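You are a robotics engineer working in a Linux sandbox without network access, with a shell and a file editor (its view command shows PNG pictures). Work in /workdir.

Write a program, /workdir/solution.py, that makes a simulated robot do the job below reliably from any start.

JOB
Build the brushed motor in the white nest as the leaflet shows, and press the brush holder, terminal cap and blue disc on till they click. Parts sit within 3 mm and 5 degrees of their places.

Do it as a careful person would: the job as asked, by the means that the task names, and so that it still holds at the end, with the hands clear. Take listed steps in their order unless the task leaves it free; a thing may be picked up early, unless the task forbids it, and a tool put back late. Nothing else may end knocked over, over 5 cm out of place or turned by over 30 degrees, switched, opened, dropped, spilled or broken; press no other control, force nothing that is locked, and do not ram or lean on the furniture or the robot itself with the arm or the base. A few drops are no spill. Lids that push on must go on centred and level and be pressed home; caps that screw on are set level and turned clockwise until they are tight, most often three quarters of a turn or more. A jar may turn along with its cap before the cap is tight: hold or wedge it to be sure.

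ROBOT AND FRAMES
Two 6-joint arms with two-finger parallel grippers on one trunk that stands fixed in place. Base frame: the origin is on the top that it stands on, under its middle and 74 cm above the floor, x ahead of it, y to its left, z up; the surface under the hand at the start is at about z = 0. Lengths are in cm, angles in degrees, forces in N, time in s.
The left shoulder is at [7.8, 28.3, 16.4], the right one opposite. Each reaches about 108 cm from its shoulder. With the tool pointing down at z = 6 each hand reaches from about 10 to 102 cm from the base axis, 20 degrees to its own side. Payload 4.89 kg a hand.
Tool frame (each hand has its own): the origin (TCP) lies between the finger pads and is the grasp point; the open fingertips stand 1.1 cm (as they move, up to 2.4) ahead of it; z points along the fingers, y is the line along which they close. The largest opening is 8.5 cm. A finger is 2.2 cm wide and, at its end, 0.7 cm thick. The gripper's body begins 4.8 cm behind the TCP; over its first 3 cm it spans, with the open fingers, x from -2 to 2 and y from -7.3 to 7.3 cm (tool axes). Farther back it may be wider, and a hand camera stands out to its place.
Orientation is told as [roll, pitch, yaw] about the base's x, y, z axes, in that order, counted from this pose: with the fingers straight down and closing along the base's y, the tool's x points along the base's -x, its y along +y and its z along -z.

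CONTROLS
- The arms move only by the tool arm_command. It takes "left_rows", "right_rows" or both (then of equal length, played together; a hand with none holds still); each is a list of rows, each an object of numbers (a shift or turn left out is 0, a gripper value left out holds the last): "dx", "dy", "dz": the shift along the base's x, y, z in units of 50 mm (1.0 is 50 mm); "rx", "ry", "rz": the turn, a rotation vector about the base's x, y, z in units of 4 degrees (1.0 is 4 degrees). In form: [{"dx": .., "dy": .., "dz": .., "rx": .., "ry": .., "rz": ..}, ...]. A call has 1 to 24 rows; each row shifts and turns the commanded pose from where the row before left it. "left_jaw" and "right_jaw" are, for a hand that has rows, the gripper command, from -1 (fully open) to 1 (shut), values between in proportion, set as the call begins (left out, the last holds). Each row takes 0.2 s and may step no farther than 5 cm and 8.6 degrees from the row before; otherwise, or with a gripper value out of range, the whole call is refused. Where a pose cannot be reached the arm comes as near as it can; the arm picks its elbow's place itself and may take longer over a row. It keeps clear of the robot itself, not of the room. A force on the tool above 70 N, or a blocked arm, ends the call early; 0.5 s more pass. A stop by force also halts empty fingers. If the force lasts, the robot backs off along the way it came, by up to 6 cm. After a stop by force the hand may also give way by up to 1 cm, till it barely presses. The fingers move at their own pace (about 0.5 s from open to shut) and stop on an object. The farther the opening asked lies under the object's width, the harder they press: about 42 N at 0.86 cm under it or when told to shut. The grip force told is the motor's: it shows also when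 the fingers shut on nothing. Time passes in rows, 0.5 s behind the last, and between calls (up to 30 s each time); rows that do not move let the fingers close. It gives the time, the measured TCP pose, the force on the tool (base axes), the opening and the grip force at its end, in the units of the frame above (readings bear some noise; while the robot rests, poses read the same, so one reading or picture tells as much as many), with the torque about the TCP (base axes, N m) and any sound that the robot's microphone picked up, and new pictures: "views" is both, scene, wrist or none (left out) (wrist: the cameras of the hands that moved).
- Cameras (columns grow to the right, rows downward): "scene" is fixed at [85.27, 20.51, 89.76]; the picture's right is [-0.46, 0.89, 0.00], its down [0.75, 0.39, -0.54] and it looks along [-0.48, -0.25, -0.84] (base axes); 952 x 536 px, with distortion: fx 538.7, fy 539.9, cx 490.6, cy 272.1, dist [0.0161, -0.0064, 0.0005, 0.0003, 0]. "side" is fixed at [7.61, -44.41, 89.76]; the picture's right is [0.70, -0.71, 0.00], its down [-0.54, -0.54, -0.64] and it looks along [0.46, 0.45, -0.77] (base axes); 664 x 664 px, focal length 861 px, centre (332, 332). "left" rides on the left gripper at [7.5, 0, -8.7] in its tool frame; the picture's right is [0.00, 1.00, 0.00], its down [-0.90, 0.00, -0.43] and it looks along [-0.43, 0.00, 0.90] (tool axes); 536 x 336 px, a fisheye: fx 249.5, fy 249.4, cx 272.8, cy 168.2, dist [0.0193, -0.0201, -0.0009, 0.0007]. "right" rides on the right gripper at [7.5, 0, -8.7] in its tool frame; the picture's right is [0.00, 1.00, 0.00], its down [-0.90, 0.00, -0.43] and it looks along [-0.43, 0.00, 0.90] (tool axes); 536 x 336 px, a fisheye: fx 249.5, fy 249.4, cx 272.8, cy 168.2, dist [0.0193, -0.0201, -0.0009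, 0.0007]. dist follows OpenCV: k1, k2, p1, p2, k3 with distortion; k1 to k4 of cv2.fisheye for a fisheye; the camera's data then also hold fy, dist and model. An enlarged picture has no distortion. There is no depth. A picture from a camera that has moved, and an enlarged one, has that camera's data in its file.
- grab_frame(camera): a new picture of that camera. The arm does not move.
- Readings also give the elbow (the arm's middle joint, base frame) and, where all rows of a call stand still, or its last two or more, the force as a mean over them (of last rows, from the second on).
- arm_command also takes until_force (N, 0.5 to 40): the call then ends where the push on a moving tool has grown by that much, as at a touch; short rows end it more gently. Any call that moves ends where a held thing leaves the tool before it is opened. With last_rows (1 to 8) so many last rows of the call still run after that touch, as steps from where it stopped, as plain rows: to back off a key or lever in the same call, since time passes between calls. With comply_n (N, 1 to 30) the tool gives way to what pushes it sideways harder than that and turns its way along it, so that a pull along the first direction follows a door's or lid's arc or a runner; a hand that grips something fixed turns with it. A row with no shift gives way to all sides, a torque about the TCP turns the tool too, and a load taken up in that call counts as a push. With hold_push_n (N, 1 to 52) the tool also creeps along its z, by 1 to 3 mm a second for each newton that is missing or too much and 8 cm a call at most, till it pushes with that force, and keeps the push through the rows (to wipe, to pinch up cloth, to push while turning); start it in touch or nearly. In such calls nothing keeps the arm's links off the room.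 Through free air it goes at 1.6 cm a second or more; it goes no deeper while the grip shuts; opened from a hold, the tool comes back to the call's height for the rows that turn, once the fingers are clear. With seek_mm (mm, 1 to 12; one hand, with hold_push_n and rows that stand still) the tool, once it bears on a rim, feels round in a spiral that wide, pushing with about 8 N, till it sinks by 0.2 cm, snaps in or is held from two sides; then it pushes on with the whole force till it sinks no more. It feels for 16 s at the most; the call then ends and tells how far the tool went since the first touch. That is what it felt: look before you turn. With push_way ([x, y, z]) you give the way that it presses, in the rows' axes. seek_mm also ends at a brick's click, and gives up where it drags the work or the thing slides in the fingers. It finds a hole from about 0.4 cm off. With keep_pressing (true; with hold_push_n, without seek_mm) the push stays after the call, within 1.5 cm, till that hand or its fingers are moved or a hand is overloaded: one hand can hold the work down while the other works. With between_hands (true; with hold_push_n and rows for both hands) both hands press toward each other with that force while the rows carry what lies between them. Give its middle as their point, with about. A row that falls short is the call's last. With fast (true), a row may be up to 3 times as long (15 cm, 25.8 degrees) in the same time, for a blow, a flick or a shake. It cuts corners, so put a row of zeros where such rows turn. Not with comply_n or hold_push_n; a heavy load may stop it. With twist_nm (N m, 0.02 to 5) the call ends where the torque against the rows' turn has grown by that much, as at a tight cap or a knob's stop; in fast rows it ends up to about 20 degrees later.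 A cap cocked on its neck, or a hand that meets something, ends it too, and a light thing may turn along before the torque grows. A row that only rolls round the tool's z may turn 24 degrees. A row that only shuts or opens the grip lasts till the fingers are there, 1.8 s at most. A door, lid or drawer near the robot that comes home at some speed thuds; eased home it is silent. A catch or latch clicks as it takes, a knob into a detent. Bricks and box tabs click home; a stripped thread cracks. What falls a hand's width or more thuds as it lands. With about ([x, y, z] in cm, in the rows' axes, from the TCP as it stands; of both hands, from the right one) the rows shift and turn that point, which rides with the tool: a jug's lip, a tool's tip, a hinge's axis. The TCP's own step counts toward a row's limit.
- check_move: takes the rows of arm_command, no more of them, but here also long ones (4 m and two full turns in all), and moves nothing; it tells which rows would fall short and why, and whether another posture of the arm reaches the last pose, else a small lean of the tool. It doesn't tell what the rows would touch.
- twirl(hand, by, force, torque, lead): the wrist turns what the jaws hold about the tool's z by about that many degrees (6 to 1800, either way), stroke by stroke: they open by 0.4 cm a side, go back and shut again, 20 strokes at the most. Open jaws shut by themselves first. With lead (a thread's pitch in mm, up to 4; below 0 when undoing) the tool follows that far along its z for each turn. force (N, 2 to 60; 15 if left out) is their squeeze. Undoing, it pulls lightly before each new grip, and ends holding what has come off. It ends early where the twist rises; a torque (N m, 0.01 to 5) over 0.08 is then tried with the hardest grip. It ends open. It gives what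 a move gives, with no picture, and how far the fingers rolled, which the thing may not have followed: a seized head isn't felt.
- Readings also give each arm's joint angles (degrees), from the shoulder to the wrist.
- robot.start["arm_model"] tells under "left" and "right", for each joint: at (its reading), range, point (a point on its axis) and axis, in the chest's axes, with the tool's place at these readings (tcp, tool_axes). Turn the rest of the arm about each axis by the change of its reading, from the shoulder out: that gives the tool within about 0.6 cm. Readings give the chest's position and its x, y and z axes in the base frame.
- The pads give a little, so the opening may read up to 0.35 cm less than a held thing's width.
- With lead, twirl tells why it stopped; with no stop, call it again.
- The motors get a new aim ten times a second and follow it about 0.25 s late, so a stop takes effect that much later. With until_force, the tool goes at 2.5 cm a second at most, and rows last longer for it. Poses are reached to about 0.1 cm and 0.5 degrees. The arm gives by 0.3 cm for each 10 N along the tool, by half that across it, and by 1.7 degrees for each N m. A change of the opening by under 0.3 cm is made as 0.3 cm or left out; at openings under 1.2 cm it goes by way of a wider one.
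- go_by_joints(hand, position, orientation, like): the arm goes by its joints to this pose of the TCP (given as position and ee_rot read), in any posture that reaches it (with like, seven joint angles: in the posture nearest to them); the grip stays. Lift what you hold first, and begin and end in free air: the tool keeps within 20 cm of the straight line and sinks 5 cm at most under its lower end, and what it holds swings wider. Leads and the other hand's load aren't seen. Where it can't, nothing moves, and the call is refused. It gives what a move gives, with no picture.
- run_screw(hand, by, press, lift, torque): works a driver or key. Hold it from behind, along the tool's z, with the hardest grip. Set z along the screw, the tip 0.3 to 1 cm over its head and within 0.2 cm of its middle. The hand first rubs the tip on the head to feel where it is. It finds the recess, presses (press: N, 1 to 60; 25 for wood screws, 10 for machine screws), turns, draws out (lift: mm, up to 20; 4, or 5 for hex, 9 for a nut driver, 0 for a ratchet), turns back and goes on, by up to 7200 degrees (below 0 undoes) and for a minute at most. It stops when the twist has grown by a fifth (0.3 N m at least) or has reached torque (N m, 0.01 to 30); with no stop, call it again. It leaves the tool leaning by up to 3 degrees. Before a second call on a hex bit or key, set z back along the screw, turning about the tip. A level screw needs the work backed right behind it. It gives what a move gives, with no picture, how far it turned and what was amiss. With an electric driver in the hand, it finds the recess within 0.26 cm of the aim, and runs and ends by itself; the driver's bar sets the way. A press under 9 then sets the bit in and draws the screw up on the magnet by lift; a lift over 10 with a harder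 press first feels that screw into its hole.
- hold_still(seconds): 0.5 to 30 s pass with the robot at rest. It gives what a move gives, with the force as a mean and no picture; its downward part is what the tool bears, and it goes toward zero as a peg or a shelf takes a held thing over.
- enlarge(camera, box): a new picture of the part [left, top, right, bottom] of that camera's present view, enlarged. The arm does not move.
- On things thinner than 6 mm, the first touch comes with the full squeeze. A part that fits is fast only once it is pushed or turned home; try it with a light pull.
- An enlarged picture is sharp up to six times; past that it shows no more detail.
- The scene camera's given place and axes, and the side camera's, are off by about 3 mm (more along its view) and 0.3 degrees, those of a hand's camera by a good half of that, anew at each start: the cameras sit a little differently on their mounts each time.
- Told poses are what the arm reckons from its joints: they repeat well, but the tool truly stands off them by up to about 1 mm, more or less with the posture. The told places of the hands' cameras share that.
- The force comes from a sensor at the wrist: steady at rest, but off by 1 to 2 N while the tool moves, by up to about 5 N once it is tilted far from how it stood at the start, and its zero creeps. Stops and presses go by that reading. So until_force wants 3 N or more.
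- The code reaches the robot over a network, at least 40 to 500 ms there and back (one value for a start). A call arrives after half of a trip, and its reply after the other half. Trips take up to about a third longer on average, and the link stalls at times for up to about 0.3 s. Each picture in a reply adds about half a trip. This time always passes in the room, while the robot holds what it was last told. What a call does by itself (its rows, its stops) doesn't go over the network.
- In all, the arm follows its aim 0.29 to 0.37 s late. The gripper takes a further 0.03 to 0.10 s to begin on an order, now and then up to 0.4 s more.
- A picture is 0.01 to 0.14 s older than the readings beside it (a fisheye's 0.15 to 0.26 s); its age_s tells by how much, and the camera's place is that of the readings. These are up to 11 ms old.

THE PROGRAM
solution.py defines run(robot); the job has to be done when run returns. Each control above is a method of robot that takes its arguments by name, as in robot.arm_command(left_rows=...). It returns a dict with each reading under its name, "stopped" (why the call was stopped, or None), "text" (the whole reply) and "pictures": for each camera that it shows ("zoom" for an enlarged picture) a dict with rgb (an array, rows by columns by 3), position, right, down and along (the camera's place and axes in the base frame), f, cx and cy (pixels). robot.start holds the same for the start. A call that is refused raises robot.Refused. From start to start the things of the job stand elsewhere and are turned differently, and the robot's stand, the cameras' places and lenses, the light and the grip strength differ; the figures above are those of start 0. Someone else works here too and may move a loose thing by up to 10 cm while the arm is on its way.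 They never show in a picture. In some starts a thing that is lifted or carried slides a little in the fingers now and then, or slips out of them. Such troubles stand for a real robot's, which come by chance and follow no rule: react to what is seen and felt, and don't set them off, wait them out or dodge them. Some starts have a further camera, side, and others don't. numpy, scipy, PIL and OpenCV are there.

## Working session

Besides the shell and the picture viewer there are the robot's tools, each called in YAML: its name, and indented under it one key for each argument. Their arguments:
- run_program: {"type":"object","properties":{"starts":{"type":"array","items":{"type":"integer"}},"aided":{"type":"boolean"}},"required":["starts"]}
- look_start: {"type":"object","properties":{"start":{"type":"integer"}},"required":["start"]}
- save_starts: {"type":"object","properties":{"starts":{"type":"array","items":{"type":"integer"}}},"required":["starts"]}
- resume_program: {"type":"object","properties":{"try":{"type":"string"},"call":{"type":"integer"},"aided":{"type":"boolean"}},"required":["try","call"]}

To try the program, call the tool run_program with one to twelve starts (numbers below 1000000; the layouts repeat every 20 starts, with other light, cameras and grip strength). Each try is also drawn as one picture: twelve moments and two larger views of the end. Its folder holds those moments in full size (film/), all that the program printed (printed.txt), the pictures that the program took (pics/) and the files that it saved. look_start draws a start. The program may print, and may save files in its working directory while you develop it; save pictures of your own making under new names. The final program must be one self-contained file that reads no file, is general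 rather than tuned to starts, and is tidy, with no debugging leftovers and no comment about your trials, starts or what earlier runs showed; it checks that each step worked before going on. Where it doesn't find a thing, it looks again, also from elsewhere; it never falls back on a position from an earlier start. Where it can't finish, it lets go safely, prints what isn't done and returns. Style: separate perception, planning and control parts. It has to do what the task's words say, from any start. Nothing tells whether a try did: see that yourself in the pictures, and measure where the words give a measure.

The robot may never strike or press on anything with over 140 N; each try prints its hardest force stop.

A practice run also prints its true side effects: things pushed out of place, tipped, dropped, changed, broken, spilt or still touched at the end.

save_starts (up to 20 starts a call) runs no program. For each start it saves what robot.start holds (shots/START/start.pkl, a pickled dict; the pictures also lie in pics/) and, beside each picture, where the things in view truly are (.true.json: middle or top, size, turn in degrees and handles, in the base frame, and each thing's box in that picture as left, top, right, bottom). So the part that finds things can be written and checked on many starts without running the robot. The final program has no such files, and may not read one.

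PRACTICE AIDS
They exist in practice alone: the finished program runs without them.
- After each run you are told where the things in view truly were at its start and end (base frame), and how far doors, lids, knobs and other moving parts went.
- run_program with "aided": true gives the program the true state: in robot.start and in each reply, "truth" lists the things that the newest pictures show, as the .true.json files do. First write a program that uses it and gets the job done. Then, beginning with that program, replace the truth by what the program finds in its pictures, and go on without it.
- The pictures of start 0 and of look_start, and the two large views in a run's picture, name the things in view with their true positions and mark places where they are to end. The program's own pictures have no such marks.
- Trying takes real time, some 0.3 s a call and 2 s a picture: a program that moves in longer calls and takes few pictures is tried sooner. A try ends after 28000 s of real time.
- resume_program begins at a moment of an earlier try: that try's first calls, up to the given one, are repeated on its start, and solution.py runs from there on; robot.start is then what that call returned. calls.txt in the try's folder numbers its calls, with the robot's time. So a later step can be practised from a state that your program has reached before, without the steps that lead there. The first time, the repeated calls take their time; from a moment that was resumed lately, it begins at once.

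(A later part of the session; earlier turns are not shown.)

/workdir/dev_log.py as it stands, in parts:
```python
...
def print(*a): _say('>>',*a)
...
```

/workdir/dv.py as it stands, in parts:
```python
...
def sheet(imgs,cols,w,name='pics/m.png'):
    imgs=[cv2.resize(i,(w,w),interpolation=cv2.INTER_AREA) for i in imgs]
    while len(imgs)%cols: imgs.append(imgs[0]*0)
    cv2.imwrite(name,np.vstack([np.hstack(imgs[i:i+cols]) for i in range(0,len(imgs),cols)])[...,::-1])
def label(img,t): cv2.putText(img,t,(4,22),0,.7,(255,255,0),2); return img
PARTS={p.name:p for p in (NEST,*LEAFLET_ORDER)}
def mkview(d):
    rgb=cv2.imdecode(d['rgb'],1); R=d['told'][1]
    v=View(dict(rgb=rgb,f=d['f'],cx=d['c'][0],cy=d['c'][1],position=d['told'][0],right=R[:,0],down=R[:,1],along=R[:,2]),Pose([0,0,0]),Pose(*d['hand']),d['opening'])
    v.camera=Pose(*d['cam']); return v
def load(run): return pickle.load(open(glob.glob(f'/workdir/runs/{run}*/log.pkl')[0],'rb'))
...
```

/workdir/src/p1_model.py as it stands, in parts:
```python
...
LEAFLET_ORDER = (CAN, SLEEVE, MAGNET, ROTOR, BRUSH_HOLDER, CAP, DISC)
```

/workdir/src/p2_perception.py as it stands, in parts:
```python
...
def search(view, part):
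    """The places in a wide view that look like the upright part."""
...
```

run_program:
  starts: [8,9,12,13,14,16]
  aided: true

```text
start 8: the program ran to its end; ended at 570 s after 310 calls; force stops 0; side effects: none; picture: runs/018_start8/film.png
truly, at the start (base frame, cm): large motor can middle [27.6, -4.0, 3.0], turned -160.0 degrees; flux sleeve middle [38.5, 20.8, 1.6], turned 160.0 degrees; ferrite magnet ring middle [28.4, 33.3, 1.8], turned 169.0 degrees; large wound rotor middle [37.0, -4.0, 6.3], turned -90.0 degrees; brush holder middle [34.4, -21.7, 0.8], turned -58.0 degrees; terminal cap middle [41.7, 8.8, 0.8], turned 96.0 degrees; speed sensor disc middle [22.9, -13.7, 0.7], turned -43.0 degrees; leaflet middle [58.4, 13.2, 13.3], turned -96.0 degrees; parts bin middle [65.5, -38.0, 3.0], turned -87.0 degrees; parts bin middle [65.5, 58.0, 3.0], turned -93.0 degrees
truly, at the end (base frame, cm): large motor can middle [36.5, 0.7, 2.1], turned -90.0 degrees; flux sleeve middle [30.3, 25.7, 1.6], turned -93.0 degrees; ferrite magnet ring middle [30.0, 20.8, 1.9], turned -145.0 degrees; large wound rotor middle [40.5, 11.4, 1.3], turned -171.0 degrees; brush holder middle [24.4, 14.2, 0.8], turned 24.0 degrees; terminal cap middle [46.5, 10.8, 0.8], turned 38.0 degrees; speed sensor disc middle [35.8, 3.3, 0.7], turned -2.0 degrees; leaflet middle [58.5, 13.2, 13.3], turned -96.0 degrees
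terminal cap : no hand can get at it | flux sleeve : the fingers met something on their way down | terminal cap : no hand can get at it | blue disc : it was not found

start 9: the program ran to its end; ended at 344 s after 244 calls; force stops 0; side effects: none; picture: runs/018_start9/film.png
truly, at the start (base frame, cm): large motor can middle [27.0, 7.1, 3.0], turned 180.0 degrees; flux sleeve middle [26.1, -12.4, 1.6], turned 13.0 degrees; ferrite magnet ring middle [20.5, -2.4, 1.8], turned 0.0 degrees; large wound rotor middle [42.0, -19.0, 6.3], turned -90.0 degrees; brush holder middle [49.3, 6.8, 0.8], turned -61.0 degrees; terminal cap middle [34.4, -30.6, 0.8], turned -49.0 degrees; speed sensor disc middle [41.6, 9.1, 0.7], turned 57.0 degrees; leaflet middle [66.1, -5.6, 13.3], turned -89.0 degrees; parts bin middle [70.5, -53.0, 3.0], turned -87.0 degrees; parts bin middle [70.5, 43.0, 3.0], turned -93.0 degrees
truly, at the end (base frame, cm): large motor can middle [38.8, 2.9, 2.1], turned 94.0 degrees; flux sleeve middle [26.7, 4.4, 2.3], turned 176.0 degrees; ferrite magnet ring middle [30.1, -2.8, 1.9], turned -96.0 degrees; large wound rotor middle [33.3, -24.8, 1.3], turned 114.0 degrees; brush holder middle [52.0, -9.5, 2.1], turned 174.0 degrees; terminal cap middle [33.9, -11.6, 0.9], turned -166.0 degrees; speed sensor disc middle [44.0, -2.6, 0.7], turned -169.0 degrees; leaflet middle [66.1, -5.6, 13.3], turned -89.0 degrees
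blue disc : it was no longer where it had been | magnet ring : it was no longer where it had been

start 12: the program ran to its end; ended at 376 s after 279 calls; force stops 0; side effects: bm sleeve on the floor; picture: runs/018_start12/film.png
truly, at the start (base frame, cm): large motor can middle [40.6, 4.0, 3.0], turned 106.0 degrees; flux sleeve middle [32.8, 40.2, 1.6], turned 171.0 degrees; ferrite magnet ring middle [10.6, 14.2, 1.8], turned -136.0 degrees; large wound rotor middle [37.0, -4.0, 6.3], turned -90.0 degrees; brush holder middle [37.2, -12.1, 0.8], turned -48.0 degrees; terminal cap middle [15.9, 6.8, 0.8], turned 68.0 degrees; speed sensor disc middle [22.3, 15.0, 0.7], turned -6.0 degrees; leaflet middle [60.0, 18.1, 13.3], turned -99.0 degrees; parts bin middle [65.5, -38.0, 3.0], turned -87.0 degrees; parts bin middle [65.5, 58.0, 3.0], turned -93.0 degrees
truly, at the end (base frame, cm): 
terminal cap : it was not found

start 13: the program ran to its end; ended at 343 s after 231 calls; force stops 0; side effects: none; picture: runs/018_start13/film.png
truly, at the start (base frame, cm): large motor can middle [11.1, 22.3, 3.0], turned -42.0 degrees; flux sleeve middle [19.0, 28.2, 1.6], turned -100.0 degrees; ferrite magnet ring middle [30.5, 7.4, 1.8], turned -50.0 degrees; large wound rotor middle [27.0, 1.0, 6.3], turned -90.0 degrees; brush holder middle [12.1, 4.2, 0.8], turned 130.0 degrees; terminal cap middle [13.2, -4.6, 0.8], turned 33.0 degrees; speed sensor disc middle [25.2, -14.5, 0.7], turned -126.0 degrees; parts bin middle [55.5, 63.0, 3.0], turned -93.0 degrees; leaflet middle [49.1, 20.2, 13.3], turned -100.0 degrees; parts bin middle [55.5, -33.0, 3.0], turned -87.0 degrees
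truly, at the end (base frame, cm): 
flux sleeve : stopped in row 5 (right hand): the held thing left the tool; the commanded pose is now the measured one | brush holder : it was not found

start 14: the program ran to its end; ended at 425 s after 280 calls; force stops 0; side effects: none; picture: runs/018_start14/film.png
truly, at the start (base frame, cm): large motor can middle [33.7, 5.7, 3.0], turned 13.0 degrees; flux sleeve middle [10.6, 28.1, 1.6], turned -157.0 degrees; ferrite magnet ring middle [25.9, 36.9, 1.8], turned -106.0 degrees; large wound rotor middle [27.0, 1.0, 6.3], turned -90.0 degrees; brush holder middle [34.0, 16.6, 0.8], turned 64.0 degrees; terminal cap middle [18.4, 4.0, 0.8], turned 14.0 degrees; speed sensor disc middle [19.1, -10.8, 0.7], turned -47.0 degrees; leaflet middle [50.3, 18.5, 13.3], turned -84.0 degrees; parts bin middle [55.5, 63.0, 3.0], turned -93.0 degrees; parts bin middle [55.5, -33.0, 3.0], turned -87.0 degrees
truly, at the end (base frame, cm): 
flux sleeve : the right arm did not get where it was sent

start 16: the program ran to its end; ended at 396 s after 246 calls; force stops 0; side effects: none; picture: runs/018_start16/film.png
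truly, at the start (base frame, cm): large motor can middle [33.3, -12.7, 3.0], turned -119.0 degrees; flux sleeve middle [42.1, 17.6, 1.6], turned -26.0 degrees; ferrite magnet ring middle [27.7, 14.9, 1.8], turned 43.0 degrees; large wound rotor middle [42.0, -9.0, 6.3], turned -90.0 degrees; brush holder middle [24.5, 5.1, 0.8], turned 115.0 degrees; terminal cap middle [44.1, -25.0, 0.8], turned 16.0 degrees; speed sensor disc middle [25.3, -14.8, 0.7], turned -25.0 degrees; leaflet middle [61.1, 9.3, 13.3], turned -89.0 degrees; parts bin middle [70.5, -43.0, 3.0], turned -87.0 degrees
truly, at the end (base frame, cm): 
flux sleeve : stopped in row 6 (right hand): the held thing left the tool; the commanded pose is now the measured one | blue disc : it was no longer where it had been | terminal cap : it was not found
```

```bash
cd /workdir; cat > t7.py <<'P'
import glob,re,ast
for d in sorted(glob.glob('runs/018*')):
    rel=None; o=[]
    for l in open(d+'/log.txt'):
        if l.startswith('released'): rel=[float(x) for x in re.search(r'\[(.*)\]',l)[1].split()]
        if l.startswith('DROP'):
            m=re.match(r'DROP (\S+) (.*?) (\{.*|None)',l); t=ast.literal_eval(m[3])
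            o.append(f"{m[1]} {m[2][:5]} "+(f"t{t['tilt']} z{t['centre'][2]} d{((t['centre'][0]-rel[0])**2+(t['centre'][1]-rel[1])**2)**.5:.0f}" if t else 'None'))
    print(d[5:],' | '.join(o))
P
python3 t7.py; grep -B6 -A1 "left the tool" runs/018_start1[36]/log.txt | grep "r \[" | cut -c1-140; grep -m1 DROP runs/018_start9/log.txt
```

```text
018_start12 0/6 can t0 z3.0 d4 | 0/12 flux  t0 z1.6 d6 | 0/12 magne t0 z1.8 d3 | 0/5 rotor t92 z1.4 d5 | 0/5 brush t180 z0.8 d5 | 0/5 termi None | 0/4 blue  None | 1/57 can None | 1/60 flux  None | 1/46 magne None | 1/47 blue  None
018_start13 0/8 can t0 z3.0 d4 | 0/6 magne t90 z1.9 d12 | 0/8 rotor t90 z1.4 d10 | 0/9 brush None | 0/8 termi None | 0/10 blue  None | 1/50 can None | 1/50 flux  None
018_start14 0/5 can t90 z2.1 d10 | 0/12 flux  t180 z1.6 d15 | 0/8 magne t90 z1.9 d6 | 0/3 rotor t90 z1.4 d13 | 0/5 brush t0 z0.8 d6 | 0/4 termi t0 z0.8 d3 | 0/9 blue  t0 z0.7 d1 | 1/48 brush None | 1/47 termi None | 1/60 blue  None
018_start16 0/9 can t0 z3.0 d2 | 0/8 magne t90 z1.9 d17 | 0/4 rotor t90 z1.4 d5 | 0/4 brush t180 z0.8 d2 | 0/12 termi None | 1/55 can None | 1/53 flux  None | 1/48 blue  None
018_start8 0/7 can t0 z3.0 d13 | 0/9 flux  t180 z1.6 d11 | 0/6 magne t90 z1.9 d2 | 0/6 rotor t92 z1.3 d10 | 0/8 brush t0 z0.8 d7 | 0/6 blue  t0 z0.7 d10 | 1/49 can t90 z2.1 d6 | 1/58 brush t180 z0.8 d6
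018_start9 0/4 can t90 z2.1 d8 | 0/11 flux  t0 z1.6 d11 | 0/8 magne t90 z1.9 d1 | 0/10 rotor t92 z1.3 d14 | 0/10 brush t90 z2.1 d14 | 0/9 termi t162 z0.9 d2 | 1/57 flux  t90 z2.3 d7 | 1/58 blue  t0 z0.7 d2
runs/018_start13/log.txt-   t99 r [18.99 28.13 2.83] yaw 30 o 6.26 F [-0.1 0.0 0.2] {'until_force': 5} 
runs/018_start13/log.txt-   t101 r [18.99 28.13 2.84] yaw 30 o 4.64 F [-0.3 -0.2 0.5]  
runs/018_start13/log.txt:   t104 r [18.96 28.18 12.80] yaw 30 o 0.0 F [0.1 0.5 -0.4]  stopped in row 5 (right hand): the held thing left the
runs/018_start16/log.txt-   t112 r [42.12 17.70 2.91] yaw 60 o 6.28 F [0.4 0.2 0.3] {'until_force': 5} 
runs/018_start16/log.txt-   t114 r [42.12 17.70 2.92] yaw 60 o 4.64 F [0.4 0.1 0.4]  
runs/018_start16/log.txt:   t117 r [42.10 17.66 13.15] yaw 60 o 0.0 F [0.2 0.0 -0.4]  stopped in row 6 (right hand): the held thing left the
DROP 0/4 can {'name': 'large motor can', 'centre': [38.8, 2.6, 2.1], 'size': [4.2, 4.2, 6.0], 'yaw': 94.0, 'tilt': 90, 'foot_top_z': [-0.4, 4.6]}
```

```bash
cd /workdir && ls runs/018_start13/pics | tail -30 | tr '\n' ' '; tail -25 runs/018_start13/log.txt | cut -c1-150; python3 -c "
import cv2;i=cv2.imread('runs/018_start13/film.png');print(i.shape);cv2.imwrite('pics/m.png',cv2.resize(i,None,fx=1400/i.shape[1],fy=1400/i.shape[1],interpolation=cv2.INTER_AREA))"
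```

```text
215_scene.json 215_scene.png 218_zoom.json 218_zoom.png 222_zoom.json 222_zoom.png 226_zoom.json 226_zoom.png 233_scene.json 233_scene.png 236_zoom.json 236_zoom.png 237_zoom.json 237_zoom.png 240_zoom.json 240_zoom.png 243_zoom.json 243_zoom.png 247_zoom.json 247_zoom.png 250_zoom.json 250_zoom.png 253_zoom.json 253_zoom.png 256_zoom.json 256_zoom.png 261_zoom.json 261_zoom.png 264_zoom.json 264_zoom.png    t259 r [12.56 20.67 5.89] yaw 60 o 5.76 F [0.1 0.0 0.4] {'until_force': 5} 
   t261 r [12.57 20.67 5.91] yaw 60 o 4.18 F [-0.2 0.0 0.6]  
#37 held can [-0.02 -0.05 5.95] d [-0.08 -0.04 0.04] rot [0.2 -0.1 -0.0] sup 0.92 
released [15.94 18.54 11.27] tilt 50
DROP 1/50 can None
#38 standing flux sleeve [19.03 28.03 0.00] d [0.01 -0.11 0.00] rot [0.0 0.0 0.0] sup 0.67 like 0.99
#39 standing flux sleeve [19.02 28.07 0.00] d [-0.02 0.04 0.00] rot [0.0 0.0 0.0] sup 0.74 like 0.99
   t284 r [19.08 28.07 2.92] yaw 60 o 6.19 F [-0.1 -0.3 0.0] {'until_force': 5} 
   t286 r [19.07 28.07 2.92] yaw 60 o 4.64 F [0.2 -0.2 0.1]  
#40 held flux sleeve [-0.04 -0.04 2.97] d [-0.06 -0.09 0.05] rot [-0.0 0.1 -0.0] sup 0.82 
   t292 r [20.46 21.72 13.17] yaw 60 o 6.23 F [-0.5 0.6 -0.3]   heard: thud
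released [20.46 21.72 13.17] tilt 50
DROP 1/50 flux sleeve None
#41 standing brush holder [12.44 5.06 0.00] d [0.42 1.03 0.00] rot [0.0 0.0 -0.0] sup 0.03 like 0.00
#42 wide [12 4 18]
#43 wide [42 -18 34]
#44 wide [42 18 34]
#45 wide [22 20 34]
#46 wide [24 -14 34]
#47 wide [32 0 34]
#48 wide [40 -36 34]
#49 wide [58 -20 34]
#50 wide [58 20 34]
>> brush holder : it was not found
real 986
(1000, 1280, 3)
```

View /workdir/pics/m.png

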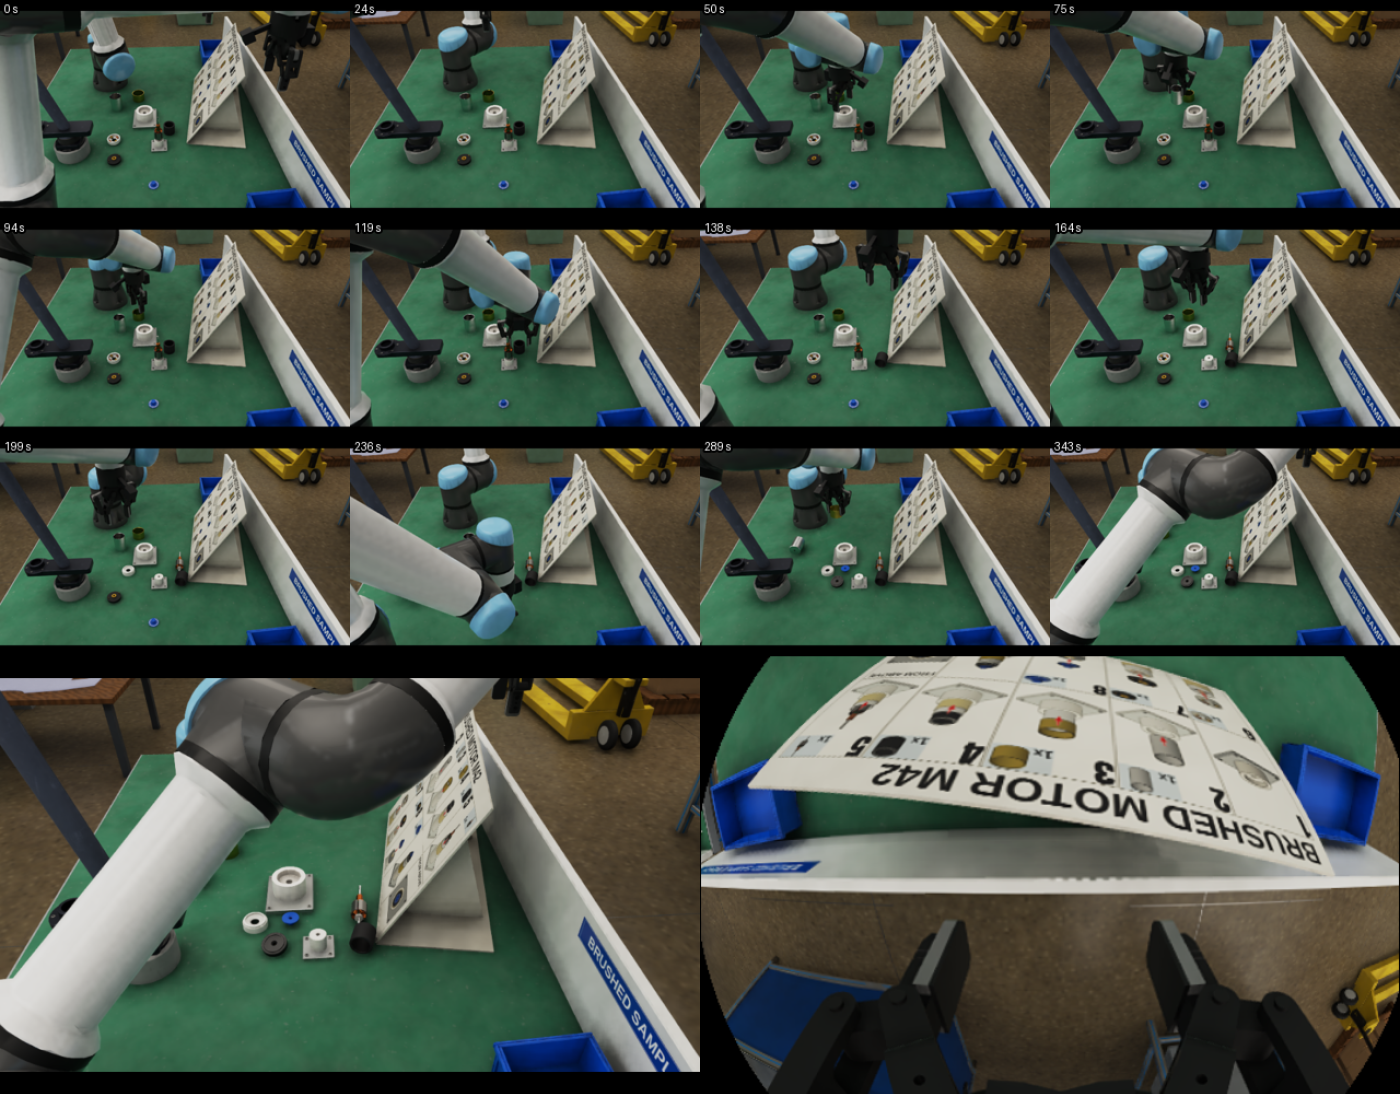

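```bash
cd /workdir && cat > t8.py <<'P'
from dv import *
F=[(r,i,e) for r in ('018_start8','018_start9','018_start12','018_start13','018_start14','018_start16') for i,e in enumerate(load(r)) if e['kind']=='fallen' and e['truth']['tilt']>5]
pickle.dump(F,open('fallen.pkl','wb'))
F=sorted([f for f in F if not f[2]['wide']],key=lambda f:LEAFLET_ORDER.index(PARTS[f[2]['part']]))
sheet([label(mkview(e['view']).rgb,f"{r[9:]}/{i} t{e['truth']['tilt']}") for r,i,e in F],6,330); print(len(F))
P
python3 t8.py
```

```text
22
```

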